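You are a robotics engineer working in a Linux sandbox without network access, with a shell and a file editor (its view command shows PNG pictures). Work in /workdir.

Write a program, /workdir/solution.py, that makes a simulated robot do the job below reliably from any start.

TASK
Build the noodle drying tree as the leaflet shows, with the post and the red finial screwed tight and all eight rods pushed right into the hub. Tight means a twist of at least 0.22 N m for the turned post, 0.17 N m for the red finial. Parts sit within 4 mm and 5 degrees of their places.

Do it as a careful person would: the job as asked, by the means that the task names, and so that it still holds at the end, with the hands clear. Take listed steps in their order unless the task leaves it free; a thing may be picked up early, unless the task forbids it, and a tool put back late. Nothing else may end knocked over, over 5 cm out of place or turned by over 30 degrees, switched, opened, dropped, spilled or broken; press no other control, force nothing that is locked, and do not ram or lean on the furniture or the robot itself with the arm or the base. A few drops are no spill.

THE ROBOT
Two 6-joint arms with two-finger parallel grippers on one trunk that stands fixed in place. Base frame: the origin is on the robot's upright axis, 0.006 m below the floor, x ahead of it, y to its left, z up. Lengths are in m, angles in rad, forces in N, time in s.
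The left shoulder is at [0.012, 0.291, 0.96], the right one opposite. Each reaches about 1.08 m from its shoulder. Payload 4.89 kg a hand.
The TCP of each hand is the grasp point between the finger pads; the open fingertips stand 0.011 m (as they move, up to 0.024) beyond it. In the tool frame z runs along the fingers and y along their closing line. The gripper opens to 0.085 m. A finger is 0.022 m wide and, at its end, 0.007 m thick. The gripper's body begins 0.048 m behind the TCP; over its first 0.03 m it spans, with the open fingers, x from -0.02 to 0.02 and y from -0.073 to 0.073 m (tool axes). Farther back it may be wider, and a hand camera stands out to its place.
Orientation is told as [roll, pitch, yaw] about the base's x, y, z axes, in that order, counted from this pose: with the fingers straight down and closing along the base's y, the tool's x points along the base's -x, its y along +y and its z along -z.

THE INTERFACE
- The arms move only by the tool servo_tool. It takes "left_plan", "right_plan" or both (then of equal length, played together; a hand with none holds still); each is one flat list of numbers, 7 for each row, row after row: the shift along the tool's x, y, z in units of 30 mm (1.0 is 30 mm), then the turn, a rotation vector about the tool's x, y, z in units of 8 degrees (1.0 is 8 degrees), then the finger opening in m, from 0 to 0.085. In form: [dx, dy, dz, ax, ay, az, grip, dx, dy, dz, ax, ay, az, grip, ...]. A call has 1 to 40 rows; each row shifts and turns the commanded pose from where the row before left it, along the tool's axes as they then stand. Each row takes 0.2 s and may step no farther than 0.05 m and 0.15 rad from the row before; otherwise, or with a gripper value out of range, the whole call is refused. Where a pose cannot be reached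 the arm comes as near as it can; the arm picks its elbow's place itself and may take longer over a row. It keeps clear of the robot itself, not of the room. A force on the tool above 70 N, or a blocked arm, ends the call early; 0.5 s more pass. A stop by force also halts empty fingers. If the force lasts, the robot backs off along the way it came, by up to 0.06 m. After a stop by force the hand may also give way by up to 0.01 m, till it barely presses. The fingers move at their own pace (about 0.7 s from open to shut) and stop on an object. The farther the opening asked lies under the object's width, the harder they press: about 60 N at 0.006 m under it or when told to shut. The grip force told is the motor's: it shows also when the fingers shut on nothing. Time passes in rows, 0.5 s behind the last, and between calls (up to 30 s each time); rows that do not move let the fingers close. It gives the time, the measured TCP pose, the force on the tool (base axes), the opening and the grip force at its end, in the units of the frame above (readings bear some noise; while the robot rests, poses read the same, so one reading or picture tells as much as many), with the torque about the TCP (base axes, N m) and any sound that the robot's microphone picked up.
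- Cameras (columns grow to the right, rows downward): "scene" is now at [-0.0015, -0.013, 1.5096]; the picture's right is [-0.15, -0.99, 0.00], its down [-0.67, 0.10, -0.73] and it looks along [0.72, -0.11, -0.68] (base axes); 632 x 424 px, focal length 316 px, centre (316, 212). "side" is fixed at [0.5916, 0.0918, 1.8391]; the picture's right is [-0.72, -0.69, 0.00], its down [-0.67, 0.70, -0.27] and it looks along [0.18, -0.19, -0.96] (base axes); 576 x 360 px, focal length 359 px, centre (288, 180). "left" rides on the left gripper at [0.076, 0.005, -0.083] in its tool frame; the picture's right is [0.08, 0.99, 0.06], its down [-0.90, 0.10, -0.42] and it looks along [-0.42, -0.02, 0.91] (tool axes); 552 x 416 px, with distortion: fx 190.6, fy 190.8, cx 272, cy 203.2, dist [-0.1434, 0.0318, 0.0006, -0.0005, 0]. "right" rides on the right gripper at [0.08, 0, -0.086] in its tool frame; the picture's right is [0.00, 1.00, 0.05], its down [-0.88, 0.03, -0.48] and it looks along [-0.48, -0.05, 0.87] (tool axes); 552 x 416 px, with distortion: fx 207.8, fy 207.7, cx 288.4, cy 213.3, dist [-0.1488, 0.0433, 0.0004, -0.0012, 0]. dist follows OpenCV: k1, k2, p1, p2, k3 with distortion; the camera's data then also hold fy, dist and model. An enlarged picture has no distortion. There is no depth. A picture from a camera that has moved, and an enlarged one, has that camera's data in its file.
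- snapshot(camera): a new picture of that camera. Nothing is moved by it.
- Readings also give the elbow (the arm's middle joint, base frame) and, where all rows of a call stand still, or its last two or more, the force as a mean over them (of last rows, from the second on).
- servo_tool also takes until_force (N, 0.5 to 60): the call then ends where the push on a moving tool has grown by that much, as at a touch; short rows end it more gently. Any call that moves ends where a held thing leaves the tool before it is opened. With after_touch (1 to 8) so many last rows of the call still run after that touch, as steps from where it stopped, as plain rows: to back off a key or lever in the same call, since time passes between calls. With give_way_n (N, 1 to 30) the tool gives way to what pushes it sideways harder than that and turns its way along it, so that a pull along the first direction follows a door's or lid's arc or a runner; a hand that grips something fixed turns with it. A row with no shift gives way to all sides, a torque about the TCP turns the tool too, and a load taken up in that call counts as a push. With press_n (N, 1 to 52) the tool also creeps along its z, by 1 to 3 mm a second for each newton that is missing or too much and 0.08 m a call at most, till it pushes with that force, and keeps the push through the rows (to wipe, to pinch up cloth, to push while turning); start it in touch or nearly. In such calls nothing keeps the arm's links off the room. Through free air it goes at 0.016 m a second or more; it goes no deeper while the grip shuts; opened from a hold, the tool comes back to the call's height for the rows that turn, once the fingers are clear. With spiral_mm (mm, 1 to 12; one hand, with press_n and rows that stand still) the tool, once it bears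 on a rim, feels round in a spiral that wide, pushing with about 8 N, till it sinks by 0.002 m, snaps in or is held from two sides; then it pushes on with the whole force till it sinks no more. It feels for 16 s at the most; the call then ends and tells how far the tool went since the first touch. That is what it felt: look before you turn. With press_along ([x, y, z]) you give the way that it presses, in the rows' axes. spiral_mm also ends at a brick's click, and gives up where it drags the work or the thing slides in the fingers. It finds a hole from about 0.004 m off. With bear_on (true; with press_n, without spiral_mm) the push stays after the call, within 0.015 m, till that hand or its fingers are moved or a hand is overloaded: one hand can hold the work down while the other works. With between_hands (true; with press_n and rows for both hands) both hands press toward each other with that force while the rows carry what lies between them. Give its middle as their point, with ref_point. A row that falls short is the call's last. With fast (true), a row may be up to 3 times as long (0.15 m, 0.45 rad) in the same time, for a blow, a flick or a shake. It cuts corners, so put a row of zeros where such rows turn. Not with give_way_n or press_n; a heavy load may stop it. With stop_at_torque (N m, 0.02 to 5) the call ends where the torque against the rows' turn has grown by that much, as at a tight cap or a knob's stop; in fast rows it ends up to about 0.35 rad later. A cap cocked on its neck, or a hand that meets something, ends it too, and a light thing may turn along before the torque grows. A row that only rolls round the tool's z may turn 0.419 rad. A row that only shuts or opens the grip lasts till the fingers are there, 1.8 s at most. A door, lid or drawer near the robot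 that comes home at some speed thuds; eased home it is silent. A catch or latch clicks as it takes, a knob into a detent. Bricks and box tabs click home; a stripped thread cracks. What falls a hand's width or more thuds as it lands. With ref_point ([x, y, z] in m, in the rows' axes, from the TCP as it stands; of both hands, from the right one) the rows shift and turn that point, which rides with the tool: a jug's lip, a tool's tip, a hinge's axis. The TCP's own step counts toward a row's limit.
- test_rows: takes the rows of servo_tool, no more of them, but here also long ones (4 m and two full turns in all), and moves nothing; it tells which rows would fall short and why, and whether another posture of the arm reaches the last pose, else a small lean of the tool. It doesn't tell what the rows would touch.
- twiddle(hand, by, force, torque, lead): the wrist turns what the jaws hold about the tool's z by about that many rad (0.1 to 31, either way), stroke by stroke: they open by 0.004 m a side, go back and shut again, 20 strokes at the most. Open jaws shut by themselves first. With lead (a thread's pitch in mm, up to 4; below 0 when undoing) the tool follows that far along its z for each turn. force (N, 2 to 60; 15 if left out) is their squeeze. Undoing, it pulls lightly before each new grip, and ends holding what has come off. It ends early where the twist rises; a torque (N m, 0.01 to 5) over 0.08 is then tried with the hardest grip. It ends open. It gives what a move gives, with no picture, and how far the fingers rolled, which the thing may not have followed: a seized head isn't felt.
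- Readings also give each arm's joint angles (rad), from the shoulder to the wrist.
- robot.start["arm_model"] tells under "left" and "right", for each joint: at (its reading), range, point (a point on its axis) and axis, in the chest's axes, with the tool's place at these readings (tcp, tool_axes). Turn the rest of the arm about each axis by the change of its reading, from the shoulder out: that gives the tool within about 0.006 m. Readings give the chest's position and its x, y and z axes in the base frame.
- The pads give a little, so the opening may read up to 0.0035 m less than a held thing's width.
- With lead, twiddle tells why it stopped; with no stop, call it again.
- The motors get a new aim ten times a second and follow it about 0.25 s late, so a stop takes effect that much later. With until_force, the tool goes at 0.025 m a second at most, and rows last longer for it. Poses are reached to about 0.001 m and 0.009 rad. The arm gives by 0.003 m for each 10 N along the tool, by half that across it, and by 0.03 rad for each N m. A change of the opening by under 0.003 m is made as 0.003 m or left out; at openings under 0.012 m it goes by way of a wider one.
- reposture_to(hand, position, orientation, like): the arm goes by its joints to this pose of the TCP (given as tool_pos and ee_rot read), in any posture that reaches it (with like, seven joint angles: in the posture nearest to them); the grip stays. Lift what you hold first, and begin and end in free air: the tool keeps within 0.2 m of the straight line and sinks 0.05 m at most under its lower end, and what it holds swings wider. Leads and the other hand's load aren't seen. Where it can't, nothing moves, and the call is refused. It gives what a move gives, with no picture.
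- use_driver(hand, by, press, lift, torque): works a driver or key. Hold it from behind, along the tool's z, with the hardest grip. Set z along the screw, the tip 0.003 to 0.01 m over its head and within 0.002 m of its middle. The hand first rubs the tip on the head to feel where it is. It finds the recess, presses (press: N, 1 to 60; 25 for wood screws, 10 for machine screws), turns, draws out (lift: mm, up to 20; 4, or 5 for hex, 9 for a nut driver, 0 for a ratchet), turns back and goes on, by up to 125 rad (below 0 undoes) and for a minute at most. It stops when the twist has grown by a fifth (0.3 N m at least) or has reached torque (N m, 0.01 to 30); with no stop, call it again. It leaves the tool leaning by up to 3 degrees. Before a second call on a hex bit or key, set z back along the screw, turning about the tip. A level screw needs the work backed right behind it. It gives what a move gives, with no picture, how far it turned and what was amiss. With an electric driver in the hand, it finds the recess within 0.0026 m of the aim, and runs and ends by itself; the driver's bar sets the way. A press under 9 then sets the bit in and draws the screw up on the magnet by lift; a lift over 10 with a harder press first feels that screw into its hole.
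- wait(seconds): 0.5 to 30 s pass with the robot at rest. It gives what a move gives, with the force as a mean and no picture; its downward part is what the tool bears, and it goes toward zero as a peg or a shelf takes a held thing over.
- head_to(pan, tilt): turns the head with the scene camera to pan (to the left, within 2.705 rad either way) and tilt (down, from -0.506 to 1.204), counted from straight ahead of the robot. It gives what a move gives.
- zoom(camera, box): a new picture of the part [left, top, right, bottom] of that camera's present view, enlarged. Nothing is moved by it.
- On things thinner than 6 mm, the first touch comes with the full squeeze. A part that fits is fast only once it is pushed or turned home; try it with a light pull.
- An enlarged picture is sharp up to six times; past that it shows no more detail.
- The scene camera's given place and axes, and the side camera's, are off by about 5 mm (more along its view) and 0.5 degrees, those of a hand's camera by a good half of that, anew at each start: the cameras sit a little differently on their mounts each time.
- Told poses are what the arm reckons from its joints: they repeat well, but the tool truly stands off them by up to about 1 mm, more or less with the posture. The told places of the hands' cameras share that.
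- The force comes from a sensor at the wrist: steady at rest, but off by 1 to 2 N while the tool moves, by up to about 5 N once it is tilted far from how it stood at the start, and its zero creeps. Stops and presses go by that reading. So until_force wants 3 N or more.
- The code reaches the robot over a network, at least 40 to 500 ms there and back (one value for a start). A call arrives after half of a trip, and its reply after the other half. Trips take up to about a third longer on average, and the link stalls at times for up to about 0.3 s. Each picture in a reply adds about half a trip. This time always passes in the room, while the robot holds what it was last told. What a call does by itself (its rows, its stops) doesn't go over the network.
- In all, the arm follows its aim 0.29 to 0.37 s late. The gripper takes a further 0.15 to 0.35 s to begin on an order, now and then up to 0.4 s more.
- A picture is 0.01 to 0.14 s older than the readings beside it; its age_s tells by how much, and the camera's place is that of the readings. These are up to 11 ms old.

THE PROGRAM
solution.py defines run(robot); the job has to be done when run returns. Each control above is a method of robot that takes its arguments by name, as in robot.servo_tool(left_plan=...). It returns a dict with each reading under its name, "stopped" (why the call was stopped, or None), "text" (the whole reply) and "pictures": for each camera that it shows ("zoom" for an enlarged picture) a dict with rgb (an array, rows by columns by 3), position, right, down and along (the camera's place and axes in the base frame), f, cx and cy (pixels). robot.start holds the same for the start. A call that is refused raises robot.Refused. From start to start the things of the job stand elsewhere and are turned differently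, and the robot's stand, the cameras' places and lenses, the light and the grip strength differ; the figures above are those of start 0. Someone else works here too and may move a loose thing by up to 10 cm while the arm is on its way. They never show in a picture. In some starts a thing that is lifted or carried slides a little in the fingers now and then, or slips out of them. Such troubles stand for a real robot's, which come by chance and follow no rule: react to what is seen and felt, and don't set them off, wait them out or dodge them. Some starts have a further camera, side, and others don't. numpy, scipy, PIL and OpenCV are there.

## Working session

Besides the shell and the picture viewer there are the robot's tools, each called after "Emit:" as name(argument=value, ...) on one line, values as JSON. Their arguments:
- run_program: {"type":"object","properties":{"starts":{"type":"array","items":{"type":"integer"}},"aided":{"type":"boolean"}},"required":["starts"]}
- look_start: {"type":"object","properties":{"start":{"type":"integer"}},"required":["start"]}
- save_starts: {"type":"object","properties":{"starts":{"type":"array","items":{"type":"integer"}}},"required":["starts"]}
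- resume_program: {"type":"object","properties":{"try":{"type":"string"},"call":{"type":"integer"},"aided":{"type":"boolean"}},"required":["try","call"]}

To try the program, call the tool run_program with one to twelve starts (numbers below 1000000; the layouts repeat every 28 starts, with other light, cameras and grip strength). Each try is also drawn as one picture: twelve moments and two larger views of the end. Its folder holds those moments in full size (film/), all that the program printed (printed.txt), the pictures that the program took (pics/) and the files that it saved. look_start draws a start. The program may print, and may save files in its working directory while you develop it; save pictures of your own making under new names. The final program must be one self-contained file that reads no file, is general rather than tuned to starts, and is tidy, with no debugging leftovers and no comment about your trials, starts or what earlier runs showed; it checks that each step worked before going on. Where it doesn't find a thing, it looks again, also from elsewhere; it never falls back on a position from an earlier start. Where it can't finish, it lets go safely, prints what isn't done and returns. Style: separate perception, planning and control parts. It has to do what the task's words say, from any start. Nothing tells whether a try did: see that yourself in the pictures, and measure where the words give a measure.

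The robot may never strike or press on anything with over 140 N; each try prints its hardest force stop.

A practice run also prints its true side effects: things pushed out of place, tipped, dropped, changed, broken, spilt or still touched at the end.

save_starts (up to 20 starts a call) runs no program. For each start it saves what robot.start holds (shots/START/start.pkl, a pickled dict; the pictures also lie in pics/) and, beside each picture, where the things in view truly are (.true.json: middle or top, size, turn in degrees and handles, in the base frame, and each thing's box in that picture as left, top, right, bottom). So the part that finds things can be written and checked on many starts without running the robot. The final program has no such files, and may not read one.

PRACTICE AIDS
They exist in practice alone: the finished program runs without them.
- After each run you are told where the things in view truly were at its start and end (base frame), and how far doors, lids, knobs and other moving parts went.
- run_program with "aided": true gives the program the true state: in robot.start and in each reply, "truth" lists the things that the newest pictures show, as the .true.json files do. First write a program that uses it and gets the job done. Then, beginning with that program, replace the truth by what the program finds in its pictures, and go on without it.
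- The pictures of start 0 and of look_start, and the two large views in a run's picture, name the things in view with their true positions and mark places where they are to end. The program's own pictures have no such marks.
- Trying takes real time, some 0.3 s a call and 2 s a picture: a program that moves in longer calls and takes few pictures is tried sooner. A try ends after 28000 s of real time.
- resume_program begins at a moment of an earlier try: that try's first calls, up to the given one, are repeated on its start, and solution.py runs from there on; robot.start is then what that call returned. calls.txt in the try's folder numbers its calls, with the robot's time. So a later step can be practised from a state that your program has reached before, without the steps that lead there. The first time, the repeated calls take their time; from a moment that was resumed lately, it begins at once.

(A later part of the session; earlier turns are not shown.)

View /workdir/tmp/a.png

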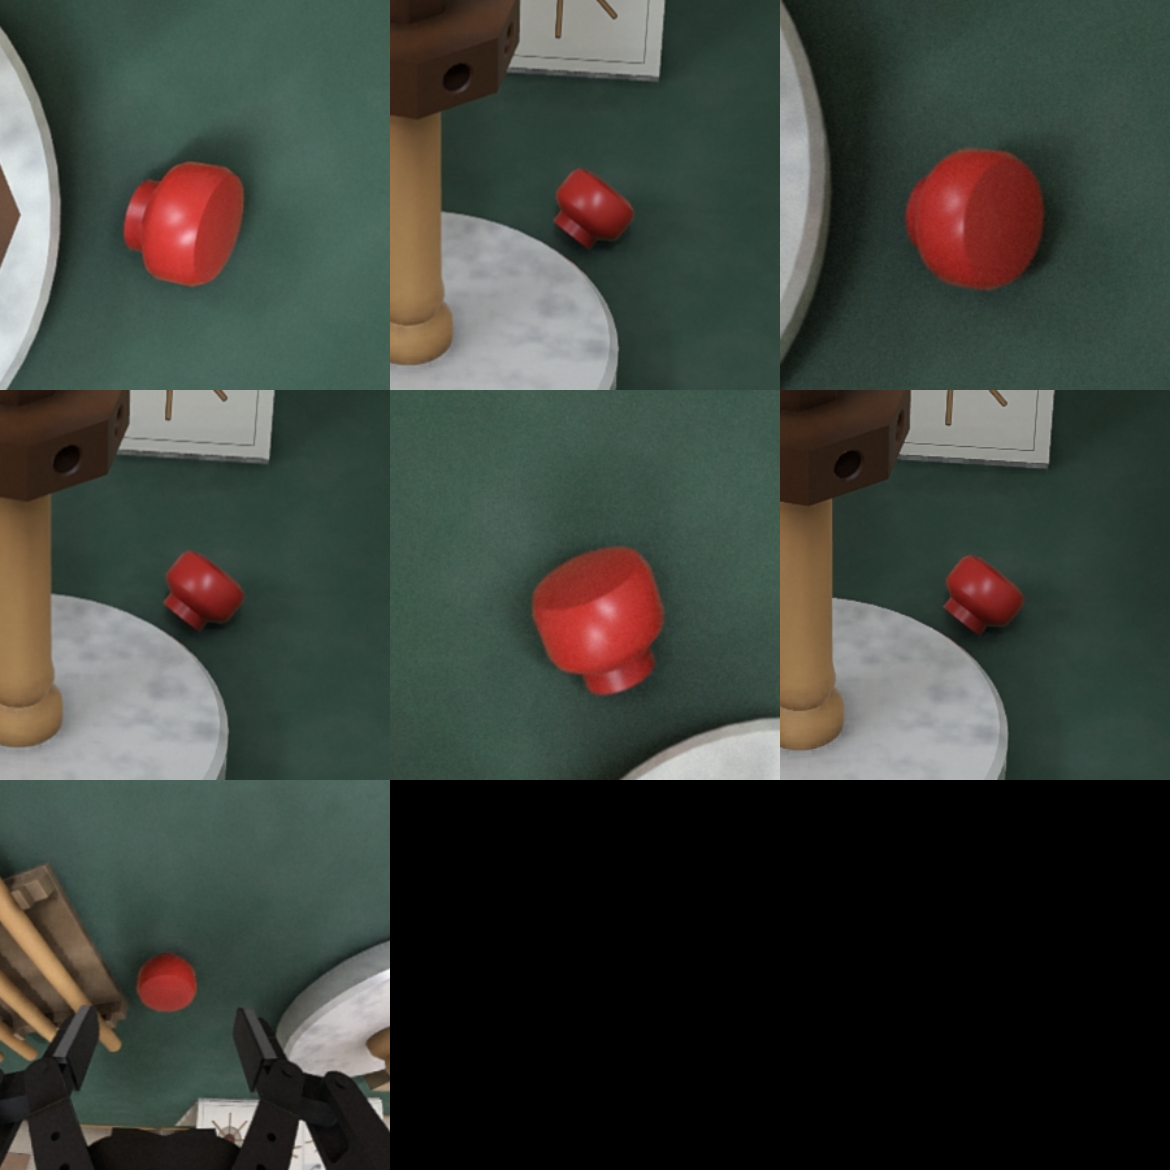

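```bash
cd /workdir && ls src dev runs | head -120 && wc -l src/* && cat src/00_head* src/05_parts*
```

```text
dev:
aside.py
cal.py
cands.py
clut.py
creep.py
data.py
det.py
e1.py
e2.py
e20.py
e3.py
e4.py
e5.py
e6.py
e7.py
e8.py
ed.py
env.py
fake.py
gaps.py
hook.py
kin0.py
lg
lib0.py
moves.py
near.py
plan1.py
prof.py
prof2.py
rec.py
resume.py
rodfit.py
seat.py
show.py
sounds.py
sum.sh
t1.py
track.py
track2.py
tw.py
vs.py

runs:
002_start0
003_start16
004_start16
005_start16
006_start16
007_start16
008_start16
009_start16
010_start16
011_start16
012_start16
013_start28
013_start29
013_start31
013_start33
013_start36
013_start39
013_start41
013_start42
013_start43
013_start45
013_start47
013_start7
014_start16
014_start28
014_start31
014_start43
015_start43
016_start16
016_start28
016_start31
016_start43
017_start28
017_start29
017_start31
017_start33
017_start39
017_start41
017_start42
017_start43
018_start39
019_start2
019_start29
019_start36
019_start39
019_start4
019_start45
019_start47
019_start7
020_start56
020_start57
020_start59
020_start61
020_start62
020_start64
020_start65
020_start66
020_start69
020_start70
020_start72
020_start74
022_start65
023_start56
023_start58
023_start59
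023_start60
023_start62
023_start63
023_start67
023_start71
023_start73
023_start75

src:
00_head.py
05_parts.py
   139 src/00_head.py
   141 src/05_parts.py
   119 src/10_view.py
   132 src/12_fit.py
   168 src/14_search.py
    98 src/30_kin.py
   344 src/32_plan.py
   152 src/40_rig.py
   275 src/50_bench.py
   296 src/52_skills.py
   173 src/60_job.py
  2037 total
"""Builds the noodle drying tree: post into foot, hub on post, finial on top, eight rods in the hub.

The file has five parts: geometry, perception (pictures to poses), planning (poses to motions),
control (motions to robot calls) and the job, which ties them together step by step.
Poses are 4 x 4 matrices in the base frame; lengths are in m and angles in rad.
"""
import copy
import itertools
from collections import namedtuple
from contextlib import contextmanager, suppress
from functools import cached_property, lru_cache, partial

import cv2
import numpy as np
from scipy import ndimage
from scipy.sparse.csgraph import dijkstra
from scipy.spatial import cKDTree
from scipy.spatial.transform import Rotation

HANDS = ("left", "right")
OTHER = {"left": "right", "right": "left"}


class Trouble(Exception):
    """A step did not work; the message says why."""


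# ======================================================================================
# Geometry
# ======================================================================================

X, Y, UP = np.eye(3)


def unit(v):
    v = np.asarray(v, float)
    return v / np.maximum(np.linalg.norm(v, axis=-1, keepdims=True), 1e-12)


def norm(v):
    return np.linalg.norm(v, axis=-1)


def heading(angle):
    """The level direction at this angle from the base's x axis."""
    return np.stack([np.cos(angle), np.sin(angle), np.zeros_like(angle, float)], -1)


def bearing(v):
    return np.arctan2(v[..., 1], v[..., 0])


def wrap(angle, period=2 * np.pi):
    return (angle + period / 2) % period - period / 2


def frame(origin, z, x):
    """Poses with the given z axes, and x axes as near to the given ones as can be."""
    origin, z, x = np.broadcast_arrays(np.asarray(origin, float), unit(z), np.asarray(x, float))
    y = unit(np.cross(z, x))
    pose = np.zeros(origin.shape[:-1] + (4, 4))
    pose[..., :3, :] = np.stack([np.cross(y, z), y, z, origin], -1)
    pose[..., 3, 3] = 1
    return pose


def motion(shift=(0, 0, 0), turn=(0, 0, 0), about=(0, 0, 0)):
    """Rigid motions: a turn (rotation vector) about a point, then a shift."""
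    shift, turn, about = np.broadcast_arrays(*(np.asarray(a, float) for a in (shift, turn, about)))
    shape = shift.shape[:-1]
    pose = np.zeros(shape + (4, 4))
    pose[..., :3, :3] = Rotation.from_rotvec(turn.reshape(-1, 3).copy()).as_matrix().reshape(shape + (3, 3))
    pose[..., :3, 3] = shift + about - np.einsum("...ij,...j->...i", pose[..., :3, :3], about)
    pose[..., 3, 3] = 1
    return pose


def inverse(pose):
    return np.linalg.inv(pose)


def apply(pose, points):
    """Points, given in the axes of one pose, in the outer frame."""
    return np.asarray(points) @ pose[:3, :3].T + pose[:3, 3]


def place(pose):
    return pose[..., :3, 3]


def axis(pose, index=2):
    return pose[..., :3, index]


def turn_of(pose):
    return Rotation.from_matrix(pose[..., :3, :3]).as_rotvec()


def turn_between(a, b):
    """The smallest turn that takes direction a to direction b."""
    normal = np.cross(a, b)
    return unit(normal) * np.arctan2(norm(normal), np.sum(a * b, -1))[..., None]


def angle_near(turn, guess):
    """The angle of a turn about an upright axis, counted so that it lies within half a turn of a guess."""
    return guess + wrap(turn_of(turn)[2] - guess)


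def pivot_offset(turn, guess):
    """How far the upright axis of a turn lies from a guess; damped where the turn is too small to tell."""
    slopes = np.eye(2) - turn[:2, :2]
    return np.r_[np.linalg.solve(slopes.T @ slopes + 0.5 * np.eye(2), slopes.T @ (apply(turn, guess) - guess)[:2]), 0]


def line(start, end, step, turn_step=0.1):
    """Poses along the straight way from one pose to another, without the first."""
    shift, turn = place(end) - place(start), turn_of(end @ inverse(start))
    count = max(1, int(np.ceil(max(norm(shift) / step, norm(turn) / turn_step))))
    share = np.arange(1, count + 1)[:, None] / count
    return motion(share * shift, share * turn, place(start)) @ start


def combinations(*ranges):
    """Every combination of the values, as one flat array for each range."""
    return [grid.ravel() for grid in np.meshgrid(*ranges, indexing="ij")]


def ramp(value, zero, one):
    """Goes from 0 to 1 as the value goes from `zero` to `one`."""
    return np.clip((value - zero) / (one - zero), 0, 1)


def moved(poses, balls):
    """Balls (x, y, z, radius), given in the axes of the poses, in the outer frame."""
    centres = balls[..., :3] @ np.swapaxes(poses[..., :3, :3], -1, -2) + place(poses)[..., None, :]
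    return np.concatenate([centres, np.broadcast_to(balls[..., 3:], centres.shape[:-1] + (1,))], -1)


# ======================================================================================
# The kit
# ======================================================================================

# All figures are in mm and degrees, for a kit of size 1. Rings are (height, radius) from bottom to top.
# Pinches are the heights where fingers can hold the part. Rests are the ways it can lie on the table
# or in its rack: (tilt of its axis, height of its middle).
Kind = namedtuple("Kind", "colour sides rings pinches rests")
KINDS = {
    "foot": Kind("white", 96, [(0, 92), (4, 95), (26, 95), (30, 91)], [], [(0, 15)]),
    "post": Kind("beech", 32,
                 [(0, 3.5), (12, 3.5), (12, 20), (21.5, 20), (30, 13.3), (38, 16.2), (45, 15), (151, 15),
                  (159, 18), (166.8, 18), (166.8, 9), (209, 9), (210.3, 7.7), (210.3, 3.5), (222, 3.5)],
                 [17, 58, 70, 82, 94, 106, 120, 136, 163, 182, 192], [(90.8, 18.8)]),
    "hub": Kind("walnut", 8, [(0, 43.9), (26, 43.9), (26, 18.8), (44, 18.8)], [35, 38.5, 41.5],
                [(0, 22), (180, 22), (90, 44), (144, 29)]),
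    "finial": Kind("red", 32, [(0, 11.3), (6, 11.3), (11.4, 19), (23, 19), (28, 17), (30, 4)], [17.5],
                   [(0, 15), (90, 19), (180, 15)]),
    "rod": Kind("beech", 24, [(0, 4.1), (2.6, 6), (167.4, 6), (170, 4.1)], [85, 100, 157], [(90, 24), (90, 6)]),
    "block": Kind("oak", 4, [(0, 40), (24, 40)], [], [(0, 12), (90, 40)]),
}
THREADS = {"post": 0.22, "finial": 0.17}  # the twist that counts as tight, in N m
FIRM_TWIST = 0.32  # the least that both are tightened to
DROOP, ROD_PIVOT = 0.033, 12.5  # by how many rad a rod tips down in its hole, and about which level of it
LEAD = 0.00125 / (2 * np.pi)  # how far a thread sinks for each rad


class Shape:
    """A turned, square or eight-sided body round the z axis, with its middle at the origin."""

    def __init__(self, name, size):
        self.name, self.size, self.kind = name, size, KINDS[name]
        self.colour = self.kind.colour
        rings = np.array(self.kind.rings) * size / 1000
        self.half = rings[-1, 0] / 2
        self.heights, self.radii = rings[:, 0] - self.half, rings[:, 1]
        self.radius = self.radii.max()
        self.extent = np.hypot(self.heights, self.radii).max()
        step = 2 * np.pi / self.kind.sides
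        corners = heading((np.arange(self.kind.sides) + 0.5) * step) / np.cos(step / 2)
        self.mesh = (np.pad(self.radii, 1)[:, None, None] * corners
                     + np.pad(self.heights, 1, "edge")[:, None, None] * UP)
        onward = np.roll(self.mesh, -1, 1)
        self.normals = np.cross(onward[1:] - self.mesh[:-1], self.mesh[1:] - onward[:-1])

    def level(self, millimetres):
        """The z coordinate of a height as given in the table of kinds."""
        return np.asarray(millimetres) * self.size / 1000 - self.half

    def radius_at(self, z):
        return np.interp(z, self.heights, self.radii, 0, 0)

    def off_axis(self, points):
        x, y = np.abs(points[..., 0]), np.abs(points[..., 1])
        if self.kind.sides > 8:
            return np.hypot(x, y)
        return np.maximum(np.maximum(x, y), (x + y) / np.sqrt(2) * (self.kind.sides == 8))

    @cached_property
    def balls(self):
        """A chain of balls that stands in for the body."""
        z = np.linspace(-1, 1, int(self.half / self.radius) + 1) * max(self.half - self.radius, 0)
        return np.c_[z[:, None] * UP, np.full_like(z, self.radius)]

    @cached_property
    def distances(self):
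        """Signed distance to the surface, by distance from the axis and height, in steps of half a mm."""
        off_axis, z = np.meshgrid(np.arange(0, 0.25, 0.0005), np.arange(-0.25, 0.25, 0.0005), indexing="ij")
        solid = off_axis < self.radius_at(z)
        return 0.0005 * (ndimage.distance_transform_edt(~solid) - ndimage.distance_transform_edt(solid) + solid - 0.5)

    def distance(self, points):
        row = np.minimum(self.off_axis(points) / 0.0005 + 0.5, 499).astype(int)
        return self.distances[row, np.clip(points[..., 2] / 0.0005 + 500.5, 0, 999).astype(int)]

    def hides(self, points, eye):
        """Which of the points lie inside the body, or behind it as seen from the eye."""
        rays = unit(points - eye)
        near = norm(np.cross(rays, eye)) < 1.2 * self.extent
        depths = np.arange(-self.extent, self.extent, 0.005)[:, None] - rays[near] @ eye
        depths = np.clip(depths, 0, norm(points[near] - eye))
        near[near] = np.any(self.distance(eye + depths[..., None] * rays[near]) < -0.0004, 0)
        return near

    def outline(self, eye, count):
        """Points on the outer contour as seen from the eye, and their outward directions."""
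        lit = (np.sum(self.normals * (eye - self.mesh[:-1]), -1) > 0).astype(int)
        sense = np.concatenate([lit[1:] - lit[:-1], lit - np.roll(lit, 1, 1)])
        starts = np.concatenate([self.mesh[1:-1], self.mesh[1:]])[sense != 0]
        spans = np.concatenate([np.roll(self.mesh, -1, 1)[1:-1], self.mesh[:-1]])[sense != 0] - starts
        points, outward = along_edges(starts, spans, np.cross(spans, unit(eye - starts)) * sense[sense != 0, None], count)
        depths = np.geomspace(0.001, 2 * self.extent, 16)
        sight = points + 0.0007 * outward + np.r_[depths, -depths][:, None, None] * unit(eye - points)
        outer = np.all(self.off_axis(sight) >= self.radius_at(sight[..., 2]), 0)
        return points[outer], outward[outer]


class Pads:
    """The straight edges of both finger pads of a fully open hand, in its tool frame."""

    colour = "black"

    @staticmethod
    def outline(eye, count):
        edges = []
        for side in (-1, 1):
            edges += [((-0.011, side * 0.0426, -0.02), 0.025 * UP, -X),
                      ((0.011, side * 0.044, -0.02), 0.025 * UP, X),
                      ((-0.007, side * 0.0426, 0.0113), 0.014 * X, UP)]
        starts, spans, outward = np.array(edges).transpose(1, 0, 2)
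        across = unit(np.cross(spans, eye - starts))
        return along_edges(starts, spans, across * np.sign(np.sum(across * outward, -1))[:, None], count)


def along_edges(starts, spans, outward, count):
    """Points spread over edges in proportion to the lengths of their outward vectors."""
    ends = np.r_[0, np.cumsum(norm(outward))]
    at = np.interp((np.arange(count) + 0.5) / count * ends[-1], ends, np.arange(len(ends)))
    edge = at.astype(int)
    return starts[edge] + (at - edge)[:, None] * spans[edge], unit(outward[edge])


class Part:
    """A shape with its pose in the frame of what carries it: a hand (by name), another part, or the base."""

    def __init__(self, shape, pose, carrier=None):
        self.shape, self.pose, self.carrier = shape, pose, carrier
        self.seat = None  # once mounted: the pose on its carrier at which it rests when fully home
        self.lost = False

    @property
    def offset(self):
        """How far a mounted part's middle is off its seat; for a rod: upward, aside and outward."""
        return place(inverse(self.seat) @ self.pose)

    def where(self, tools):
        if self.carrier is None:
            return self.pose
        return (tools[self.carrier] if self.carrier in HANDS else self.carrier.where(tools)) @ self.pose
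```

```bash
cd /workdir && cat src/10_view* src/12_fit* src/14_search*
```

```text
# ======================================================================================
# Perception
# ======================================================================================

class Lens:
    """What is learnt about a camera: how it sits against its told pose, and how it shows white."""

    def __init__(self):
        self.pose, self.white = np.eye(4), np.ones(3)


class View:
    """One picture with its camera's model, the robot's tools and body (as balls) at that time, and the known parts."""

    def __init__(self, picture, lens, tools=None, balls=np.zeros((0, 4)), parts=()):
        self.lens, self.tools, self.balls, self.parts = lens, tools, balls, parts
        self.rgb = cv2.GaussianBlur((picture["rgb"] / lens.white).astype(np.float32), (0, 0), 0.7)
        self.size = np.array(self.rgb.shape[1::-1])
        self.pose = frame(picture["position"], picture["along"], picture["right"])
        self.focal = np.array([picture["f"], picture.get("fy", picture["f"])])
        self.centre = np.array([picture["cx"], picture["cy"]]) - 0.5
        self.dist = picture.get("dist")

    @property
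    def eye(self):
        return place(self.pose @ self.lens.pose)

    def to_pixels(self, flat):
        if self.dist is not None:
            k1, k2, p1, p2, k3 = self.dist
            x, y = flat[..., 0], flat[..., 1]
            r2 = np.minimum(x * x + y * y, 6.0)
            radial = 1 + r2 * (k1 + r2 * (k2 + r2 * k3))
            flat = np.stack([x * radial + 2 * p1 * x * y + p2 * (r2 + 2 * x * x),
                             y * radial + 2 * p2 * x * y + p1 * (r2 + 2 * y * y)], -1)
        return flat * self.focal + self.centre

    def project(self, points):
        local = apply(inverse(self.pose @ self.lens.pose), points)
        depth = local[..., 2:]
        return np.where(depth > 0.01, self.to_pixels(local[..., :2] / np.maximum(depth, 0.01)), -1e4)

    def frames(self, points):
        pixels = self.project(points)
        return np.all((pixels >= 2) & (pixels <= self.size - 3), -1)

    def shows(self, points, owner=None):
        """Which of the points are in the picture and not behind the robot, nor behind a part other than their owner."""
        shown = self.frames(points) & ~behind_balls(points, self.eye, self.balls)
        for part in self.parts if owner else ():
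            if part is not owner and not part.lost:
                inward = inverse(part.where(self.tools))
                shown &= ~part.shape.hides(apply(inward, points), apply(inward, self.eye))
        return shown

    def colours_at(self, points):
        return sample(self.rgb, self.project(points))

    @cached_property
    def table_tone(self):
        tone = np.log(self.rgb[::3, ::3].mean(-1) + 6)
        return np.average(tone, weights=likeness("green", self.rgb[::3, ::3]) + 1e-3)

    def evidence(self, colour, points):
        """How well the picture matches a material at these points, by hue and by brightness."""
        rgb = self.colours_at(points)
        tone = np.log(rgb.mean(-1) + 6) - self.table_tone
        limits = {"white": (0.0, 0.5), "beech": (-0.4, 0.6), "walnut": (0.4, -0.3)}.get(colour, (-1.0, -0.4))
        return likeness(colour, rgb) * ramp(tone, *limits)

    def bare_table(self):
        """A mask of the pixels that show the table's even green."""
        logs = np.log(cv2.GaussianBlur(self.rgb, (0, 0), 0.7) + 6)
        hue = logs[..., :2] - logs[..., 1:]
        green = likeness("green", self.rgb) > 0.9
        usual = np.median(hue[green], 0) if green.any() else np.ones(2)
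        tone = logs.mean(-1)
        uneven = np.abs(tone - (cv2.medianBlur(np.uint8(44 * tone), 9) + 0.5) / 44) > 0.07
        covered = np.uint8(uneven | (norm(hue - usual) > 0.5 * norm(usual)) | (np.abs(tone - self.table_tone) > 0.7))
        # Glass shows only as thin, broken edges: fill in what lies between such.
        thin = covered & ~cv2.dilate(cv2.erode(covered, np.ones((8, 8))), np.ones((15, 15)))
        return np.float32(1 - (covered | cv2.morphologyEx(thin, cv2.MORPH_CLOSE, np.ones((19, 19)))))


def balance_white(view, foot):
    """Takes the marble foot in a picture as that camera's white."""
    white = np.median(view.colours_at(apply(foot.pose, 0.5 * foot.shape.mesh[-2:-1]))[0], 0) * view.lens.white
    view.lens.white = white / white.mean()


def behind_balls(points, eye, balls):
    """Which of the points lie behind, or nearly behind, one of the balls (x, y, z, radius)."""
    centres = balls[:, :3] - eye
    along = unit(points - eye) @ centres.T
    depth = np.clip(along, 0, norm(points - eye)[..., None])
    crossed = norm(centres) ** 2 + depth * (depth - 2 * along) < (1.1 * balls[:, 3] - 0.0005) ** 2
    return np.any(crossed & (norm(centres) > balls[:, 3] + 0.015), -1)


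def sample(image, pixels):
    """Bilinear samples of an image at a two-dimensional array of pixel positions; zero outside."""
    return cv2.remap(image, np.clip(pixels, -10, 1e4).astype(np.float32), None, cv2.INTER_LINEAR)


def likeness(colour, rgb):
    """How well pixels match the hue of a material, from 0 to 1."""
    red, green, blue = np.moveaxis(np.log(rgb + 6), -1, 0)
    redness, warmth = red - green, red - blue
    if colour == "green":
        return ramp(redness, -0.04, -0.12) * ramp(green - blue, -0.16, -0.08)
    if colour == "red":
        return ramp(redness, 0.35, 0.65)
    if colour in ("beech", "oak", "walnut"):
        return ramp(warmth, 0.05, 0.22) * ramp(redness, -0.04, 0.04) * ramp(redness, 0.85, 0.6)
    if colour == "white":
        return ramp(np.abs(redness), 0.22, 0.1) * ramp(np.abs(warmth), 0.4, 0.22) * ramp(green, 4.0, 4.6)
    return ramp(np.maximum(red, green), 5.5, 3.3)


Edges = namedtuple("Edges", "points pixels normals spread share")


def find_edges(part, view, reach):
    """Looks across the part's expected outline, up to `reach` to either side, for its edges."""
    pose = part.where(view.tools)
    local, outward = part.shape.outline(apply(inverse(pose), view.eye), 240)
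    shown = view.shows(apply(pose, local), part)
    local, outward = local[shown], outward[shown]
    if len(local) < 24:
        return None
    pixels = view.project(apply(pose, local))
    per_metre = (view.project(apply(pose, local + 1e-4 * outward)) - pixels) / 1e-4
    along = np.cross(outward, unit(apply(inverse(pose), view.eye) - local))
    normals = unit(view.project(apply(pose, local + 1e-4 * along)) - pixels)[:, ::-1] * [1, -1]
    span = np.maximum(reach * norm(per_metre), 2.5)[:, None]
    step = np.maximum(span / 20, 0.7)
    offsets = step * np.arange(-24, 25)
    across = pixels[:, None] + offsets[..., None] * normals[:, None]
    sideways = normals[:, None, ::-1] * [1, -1]
    colours = np.mean([sample(view.rgb, across + shift * sideways) for shift in (-1.2, 0, 1.2)], 0)
    own = np.maximum(likeness(part.shape.colour, colours), 0.4 * (part.shape.colour == "red"))  # gloss hides the red
    change = np.sqrt(colours[:, 2:] + 6) - np.sqrt(colours[:, :-2] + 6)
    contrast = norm(change - 0.6 * change.mean(-1, keepdims=True))
    before, middle, after = contrast[:, 2:-4], contrast[:, 3:-3], contrast[:, 4:-2]
    offsets = offsets[:, 4:-4]
    score = (np.sqrt(ramp(middle, 0.15, 1.5)) * own[:, 1:-7] * (1 - 0.6 * own[:, 7:-1])
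             * (middle >= before) * (middle > after) * (np.abs(offsets) <= span) * (1 - 0.5 * (offsets / span) ** 2)
             * np.all((across[:, 4:-4] > 1.5) & (across[:, 4:-4] < view.size - 2.5), -1))
    best = np.arange(len(local)), score.argmax(1)
    peak = 0.5 * (after[best] - before[best]) / np.maximum(2 * middle[best] - before[best] - after[best], 1e-6)
    found = score[best] > 0.1
    pixels = pixels + (offsets[best] + peak * step[:, 0])[:, None] * normals
    spread = np.hypot(0.35, 0.00012 * norm(per_metre))
    ends = np.abs(outward[:, 2]) > 0.4
    weight = np.where(ends, np.clip(0.5 * np.sum(~ends) / max(ends.sum(), 4), 1, None), 1)
    return Edges(local[found], pixels[found], normals[found], spread[found], weight[found] / weight.sum())


def edge_errors(part, view, edges):
    offsets = view.project(apply(part.where(view.tools), edges.points)) - edges.pixels
    return np.sum(offsets * edges.normals, -1) / edges.spread


class Freedom:
    """How far a pose may be off: the spreads of its shifts and turns in a frame, and of its size."""

    def __init__(self, owner, shift, turn, axes=np.eye(4), growth=0.0):
        self.owner, self.axes, self.start = owner, axes, inverse(axes) @ owner.pose
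        self.spreads = np.r_[np.broadcast_to(shift, 3), np.broadcast_to(turn, 3), growth]
        self.values = np.zeros(7)

    def nudge(self, index, amount):
        self.set(self.values + amount * np.eye(7)[index])

    def set(self, values):
        """Puts the pose off its start by seven values, counted in spreads."""
        self.values, step = values, values * self.spreads
        self.owner.pose = self.axes @ motion(step[:3], step[3:6]) @ np.diag([1 + step[6]] * 3 + [1]) @ self.start


def fit(sightings, freedoms, reach, stiffness=1.0):
    """Moves the free poses till the outlines lie on the edges in the pictures.

    Sightings are (part, view) pairs. Returns for each the share of its visible outline that matches, or NaN
    if it is hidden. Blur and shading make an outline seem a little wider or narrower, so each may swell.
    """
    unknowns = [(freedom, index) for freedom in freedoms for index in np.flatnonzero(freedom.spreads)]
    prior = np.r_[np.full(len(unknowns), stiffness ** 2), np.ones(len(sightings))]
    for span in np.geomspace(reach, 0.0006, 3 + int(np.log2(reach / 0.001))):
        found = [(part, view, find_edges(part, view, span)) for part, view in sightings]

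        def errors():
            return np.concatenate([[0.0]] + [edge_errors(*item) for item in found if item[2]])

        error, slopes = errors(), []
        for freedom, index in unknowns:
            freedom.nudge(index, 0.01)
            slopes.append((errors() - error) / 0.01)
            freedom.nudge(index, -0.01)
        owners = np.r_[-1, np.repeat(np.arange(len(found)), [len(edges.share) if edges else 0 for *_, edges in found])]
        slopes = np.array(slopes + [owners == number for number in range(len(found))], float)
        values = np.r_[[freedom.values[index] for freedom, index in unknowns], np.zeros(len(found))]
        step = np.zeros(len(slopes))
        for tolerance in np.geomspace(1 + np.percentile(np.abs(error), 85), 1.5, 8):
            weighted = slopes * 0.15 / (1 + ((error + step @ slopes) / tolerance) ** 2) ** 1.5
            step = -np.linalg.solve(weighted @ slopes.T + np.diag(prior), weighted @ error + prior * values)
        for (freedom, index), amount in zip(unknowns, step):
            freedom.nudge(index, amount)
    return np.array([item[2].share @ (np.abs(edge_errors(*item)) < 3) if item[2] else np.nan for item in found])


def mean_match(matches):
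    return np.nansum(matches) / max(np.sum(np.isfinite(matches)), 1)


def colour_contrast(part, view, poses):
    """For each pose, how much more the part's colour shows just inside its outline than just outside."""
    rim, outward = part.shape.outline(apply(inverse(part.where(view.tools)), view.eye), 120)
    inside, outside = (np.einsum("nij,kj->nki", poses[:, :3, :3], rim + shift * outward) + place(poses)[:, None]
                       for shift in (-0.003, 0.003))
    return np.mean(view.evidence(part.shape.colour, inside) - view.evidence(part.shape.colour, outside), 1)


def fit_widely(sightings, freedom, others=()):
    """Fits with ever less trust in the present pose, for as long as it matches badly. Returns the mean match."""
    freedoms, best = [freedom, *others], (-1.0, None)

    def starts():
        yield np.zeros(7), 5.0
        yield np.zeros(7), 1.0
        trials, poses = np.random.default_rng(0).uniform(-2.5, 2.5, (2500, 7)), []
        for values in trials:
            freedom.set(values)
            poses.append([part.where(view.tools) for part, view in sightings])
        scores = sum(colour_contrast(*pair, column) for pair, column in zip(sightings, np.swapaxes(poses, 0, 1)))
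        for values in trials[np.argsort(-scores)[:6]]:
            yield values, 1.0

    for values, stiffness in starts():
        for each in freedoms:
            each.set(values * (each is freedom))
        matches = fit(sightings, freedoms, 0.003 if stiffness > 1 else 0.008, stiffness)
        if mean_match(matches) > best[0] + 0.04:
            best = mean_match(matches), [each.values.copy() for each in freedoms]
        if best[0] > (0.96 if stiffness > 1 else 0.82) and not np.any(matches < 0.5):
            break
    for each, values in zip(freedoms, best[1]):
        each.set(values)
    return best[0]


def level_grid(low, high, cell):
    """Points of a level grid between two corners, at the height of the first."""
    x, y = np.meshgrid(np.arange(low[0], high[0], cell), np.arange(low[1], high[1], cell), indexing="ij")
    return np.stack([x, y, np.full_like(x, low[2])], -1)


def shadow(shape, pose, eye, cell):
    """A mask, centred on the part, of what it covers of the level plane through its middle."""
    rays = apply(pose, shape.mesh) - eye
    cast = (eye + rays * (pose[2, 3] - eye[2]) / np.minimum(rays[..., 2:], -0.02) - place(pose))[..., 1::-1] / cell
    half = int(np.abs(cast).max()) + 5
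    mask = np.zeros((2 * half + 1, 2 * half + 1), np.uint8)
    for band in np.concatenate([cast[:-1], cast[1:]], 1):
        cv2.fillConvexPoly(mask, cv2.convexHull(np.round(16 * (band + half)).astype(np.int32)), 1, shift=4)
    return mask


def resting_poses(shape, rests):
    """For each way that the part can lie: its poses over the origin, at all distinct headings."""
    for tilt, height in rests:
        period = 2 * np.pi / (shape.kind.sides if tilt % 180 == 0 else 2 if shape.name == "rod" else 1)
        yaws = np.arange(0, period, max(0.01, 0.4 * shape.radius * (tilt % 180 > 0)) / shape.extent)
        yield motion(UP * height * shape.size / 1000, yaws[:, None] * UP) @ motion(turn=np.radians(tilt) * Y)


def guesses(shape, rests, view, table, centre, radius, count):
    """The likeliest resting poses of a part within `radius` of a spot, from patches of its colour."""
    cell, found = 0.003, []
    middle = np.r_[centre[:2], table.height]
    for poses in resting_poses(shape, rests):
        poses = motion(middle) @ poses
        grid = level_grid(place(poses[0]) - (radius + shape.extent) * (X + Y), middle + radius + shape.extent, cell)
        evidence = view.evidence(shape.colour, grid).astype(np.float32)
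        margin = np.minimum(table.margin(grid), table.margin(table.behind(grid, view.eye)))
        allowed = (margin > 0.012) & (norm(grid - place(poses[0])) < radius)
        scores = []
        for pose in poses:
            inside = shadow(shape, pose, view.eye, cell)
            around = cv2.dilate(inside, np.ones((5, 5), np.uint8)) - inside
            scores.append(cv2.filter2D(evidence, -1, np.float32(inside / inside.sum() - around / around.sum())))
        best = np.max(scores, 0) * allowed
        for i, j in np.argwhere((best == ndimage.maximum_filter(best, 11)) & (best > 0.15)):
            pose = poses[np.argmax([score[i, j] for score in scores])]
            found.append((best[i, j], motion(grid[i, j] - place(pose)) @ pose))
    return [pose for _, pose in sorted(found, key=lambda item: -item[0])[:count]]


def lying_freedom(part, shift=0.006, turn=0.08):
    return Freedom(part, [shift, shift, 0.0008], [0.005, 0.005, turn], motion(place(part.pose)))


def colour_share(part, view):
    """How much of the part's expected area has its colour."""
    pose = part.where(view.tools)
    rim, _ = part.shape.outline(apply(inverse(pose), view.eye), 60)
    inner = apply(pose, np.concatenate([rim * share for share in (0.3, 0.6, 0.8)]))
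    return np.average(view.evidence(part.shape.colour, inner[None])[0], weights=view.shows(inner, part) + 1e-6)


def recognise(shape, rests, view, table, centre, radius):
    """The parts of this shape that lie near a spot, best match first; one may be there twice."""
    fitted = []
    for pose in guesses(shape, rests, view, table, centre, radius, 6):
        part = Part(shape, pose)
        match = fit([(part, view)], [lying_freedom(part)], 0.006)[0]
        if 0.35 < match < 0.8:
            match = fit_widely([(part, view)], lying_freedom(part))
        if match > 0.72 and colour_share(part, view) > 0.45 and view.frames(apply(part.pose, shape.mesh)).all():
            fitted.append((match, part))
    return [part for _, part in sorted(fitted, key=lambda item: -item[0])]


def coincide(shape, pose, other, view):
    """Whether a part at this pose would be the same patch of the picture as another, known part."""
    known = other.where(view.tools)
    rays = apply(pose, np.linspace(-0.8, 0.8, 9)[:, None] * shape.half * UP) - view.eye
    spine = view.eye + rays * (known[2, 3] - view.eye[2]) / rays[:, 2:]
    inside = other.shape.distance(apply(inverse(known), spine)) < 0.002
    return inside.mean() > 0.5 and (other.shape.name != "foot" or shape.name == "foot")


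class Table:
    """The green top: its height, its outline, and the other things that stand on it."""

    CELL, LAYER, TALLEST = 0.004, 0.008, 0.3

    def __init__(self, height):
        self.height, self.space, self.tops = height, None, None
        self.pose, self.half, self.grid = motion((1.0, 0, height)), np.array([0.5, 1.0]), None

    def measure(self, view, height):
        self.height = height
        self.grid = level_grid((0.3, -1.2, height), (1.6, 1.2), self.CELL)
        green = ndimage.binary_opening(likeness("green", view.colours_at(self.grid)) > 0.5, iterations=2)
        labels, count = ndimage.label(green)
        if not count:
            raise Trouble("the table is not in sight")
        top = self.grid[labels == 1 + np.bincount(labels.ravel())[1:].argmax()]
        centre, sides, angle = cv2.minAreaRect(np.float32(top[:, :2]))
        self.pose, self.half = motion((*centre, height), np.radians(angle) * UP), np.array(sides) / 2
        self.grid = level_grid(top.min(0) - 0.1 * (X + Y), top.max(0) + 0.1, self.CELL)

    def margin(self, points):
        """How far points lie inside the table's edge."""
        return np.min(self.half - np.abs(apply(inverse(self.pose), points)[..., :2]), -1)

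    def behind(self, points, eye):
        """Where the lines of sight through points meet the table's plane."""
        return eye + (points - eye) * (self.height - eye[2]) / (points - eye)[..., 2:]

    def map_clutter(self, views, parts):
        """Finds where something other than the parts hides the green, and how tall it can be at most."""
        masks = [view.bare_table() for view in views]
        covered = self.margin(self.grid) > 0.025
        for view, mask in zip(views, masks):
            covered &= sample(mask, view.project(self.grid)) < 0.5
        racks = np.zeros_like(covered)
        for part in parts:
            distance = part.shape.distance(apply(inverse(part.pose), self.grid * (1, 1, 0) + part.pose[2, 3] * UP))
            if part.shape.name == "rod":
                racks |= covered & (distance < 0.045)
            else:
                covered &= distance > 0.02
        things = ndimage.binary_opening(covered & ~racks, np.ones((4, 4)))
        levels = np.arange(0.02, self.TALLEST, self.LAYER)
        columns = self.grid[things][:, None] + levels[:, None] * UP
        solid, witnesses = np.ones(columns.shape[:2], bool), 0
        for view, mask in zip(views, masks):
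            solid &= sample(cv2.erode(mask, np.ones((5, 5))), view.project(columns)) < 0.5
            shown = np.stack([view.shows(layer) for layer in columns.swapaxes(0, 1)], 1)
            witnesses += shown & (self.margin(self.behind(columns, view.eye)) > 0.02)
        solid &= (witnesses >= 2) | np.logical_and.accumulate(solid, 1)
        self.tops = racks * self.LAYER
        self.tops[things] = np.max(solid * levels, 1, initial=0.02) + self.LAYER
        self.slope_leaflet(things)
        self.tops = np.maximum(self.tops, ndimage.maximum_filter(self.tops * (self.tops > 0.1), 7))
        self.measure_space()

    def measure_space(self):
        """Tabulates the distance to the clutter; it is negative inside."""
        levels = np.arange(0, self.TALLEST + 0.15, self.LAYER)[:, None, None]
        filled = (levels <= self.tops) & (self.tops > 0)

        def distance_to(cells):
            flat = np.array([cv2.distanceTransform(np.uint8(~layer), cv2.DIST_L2, 0) for layer in cells])
            squares = (flat.clip(0, 1000) * self.CELL) ** 2
            return np.sqrt(np.dstack([np.min(squares + np.float32(levels - level) ** 2, 0) for level in levels]))

        self.space = distance_to(filled) - np.maximum(distance_to(~filled) - self.CELL, 0)

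    def slope_leaflet(self, things):
        """The widest thing is the leaflet, a card that leans back by 30 degrees."""
        labels, _ = ndimage.label(things)
        card = labels == 1 + np.bincount(labels.ravel(), minlength=2)[1:].argmax()
        if card.sum() * self.CELL ** 2 > 0.025:
            depth = self.grid[card] @ heading(wrap(bearing(axis(self.pose, 0)), np.pi / 2))
            self.tops[card] = np.minimum(self.tops[card], 1.8 * (depth - depth.min()))

    def distance(self, points):
        """How far points are from the table and from the clutter on it."""
        top = self.height + self.TALLEST * (self.space is None)
        distance = np.maximum(points[..., 2] - top, -0.03 - self.margin(points))
        if self.space is None:
            return distance
        cells = np.moveaxis((points - self.grid[0, 0]) / (self.CELL, self.CELL, self.LAYER), -1, 0)
        return np.minimum(distance, ndimage.map_coordinates(self.space, cells, order=1, mode="nearest"))
```

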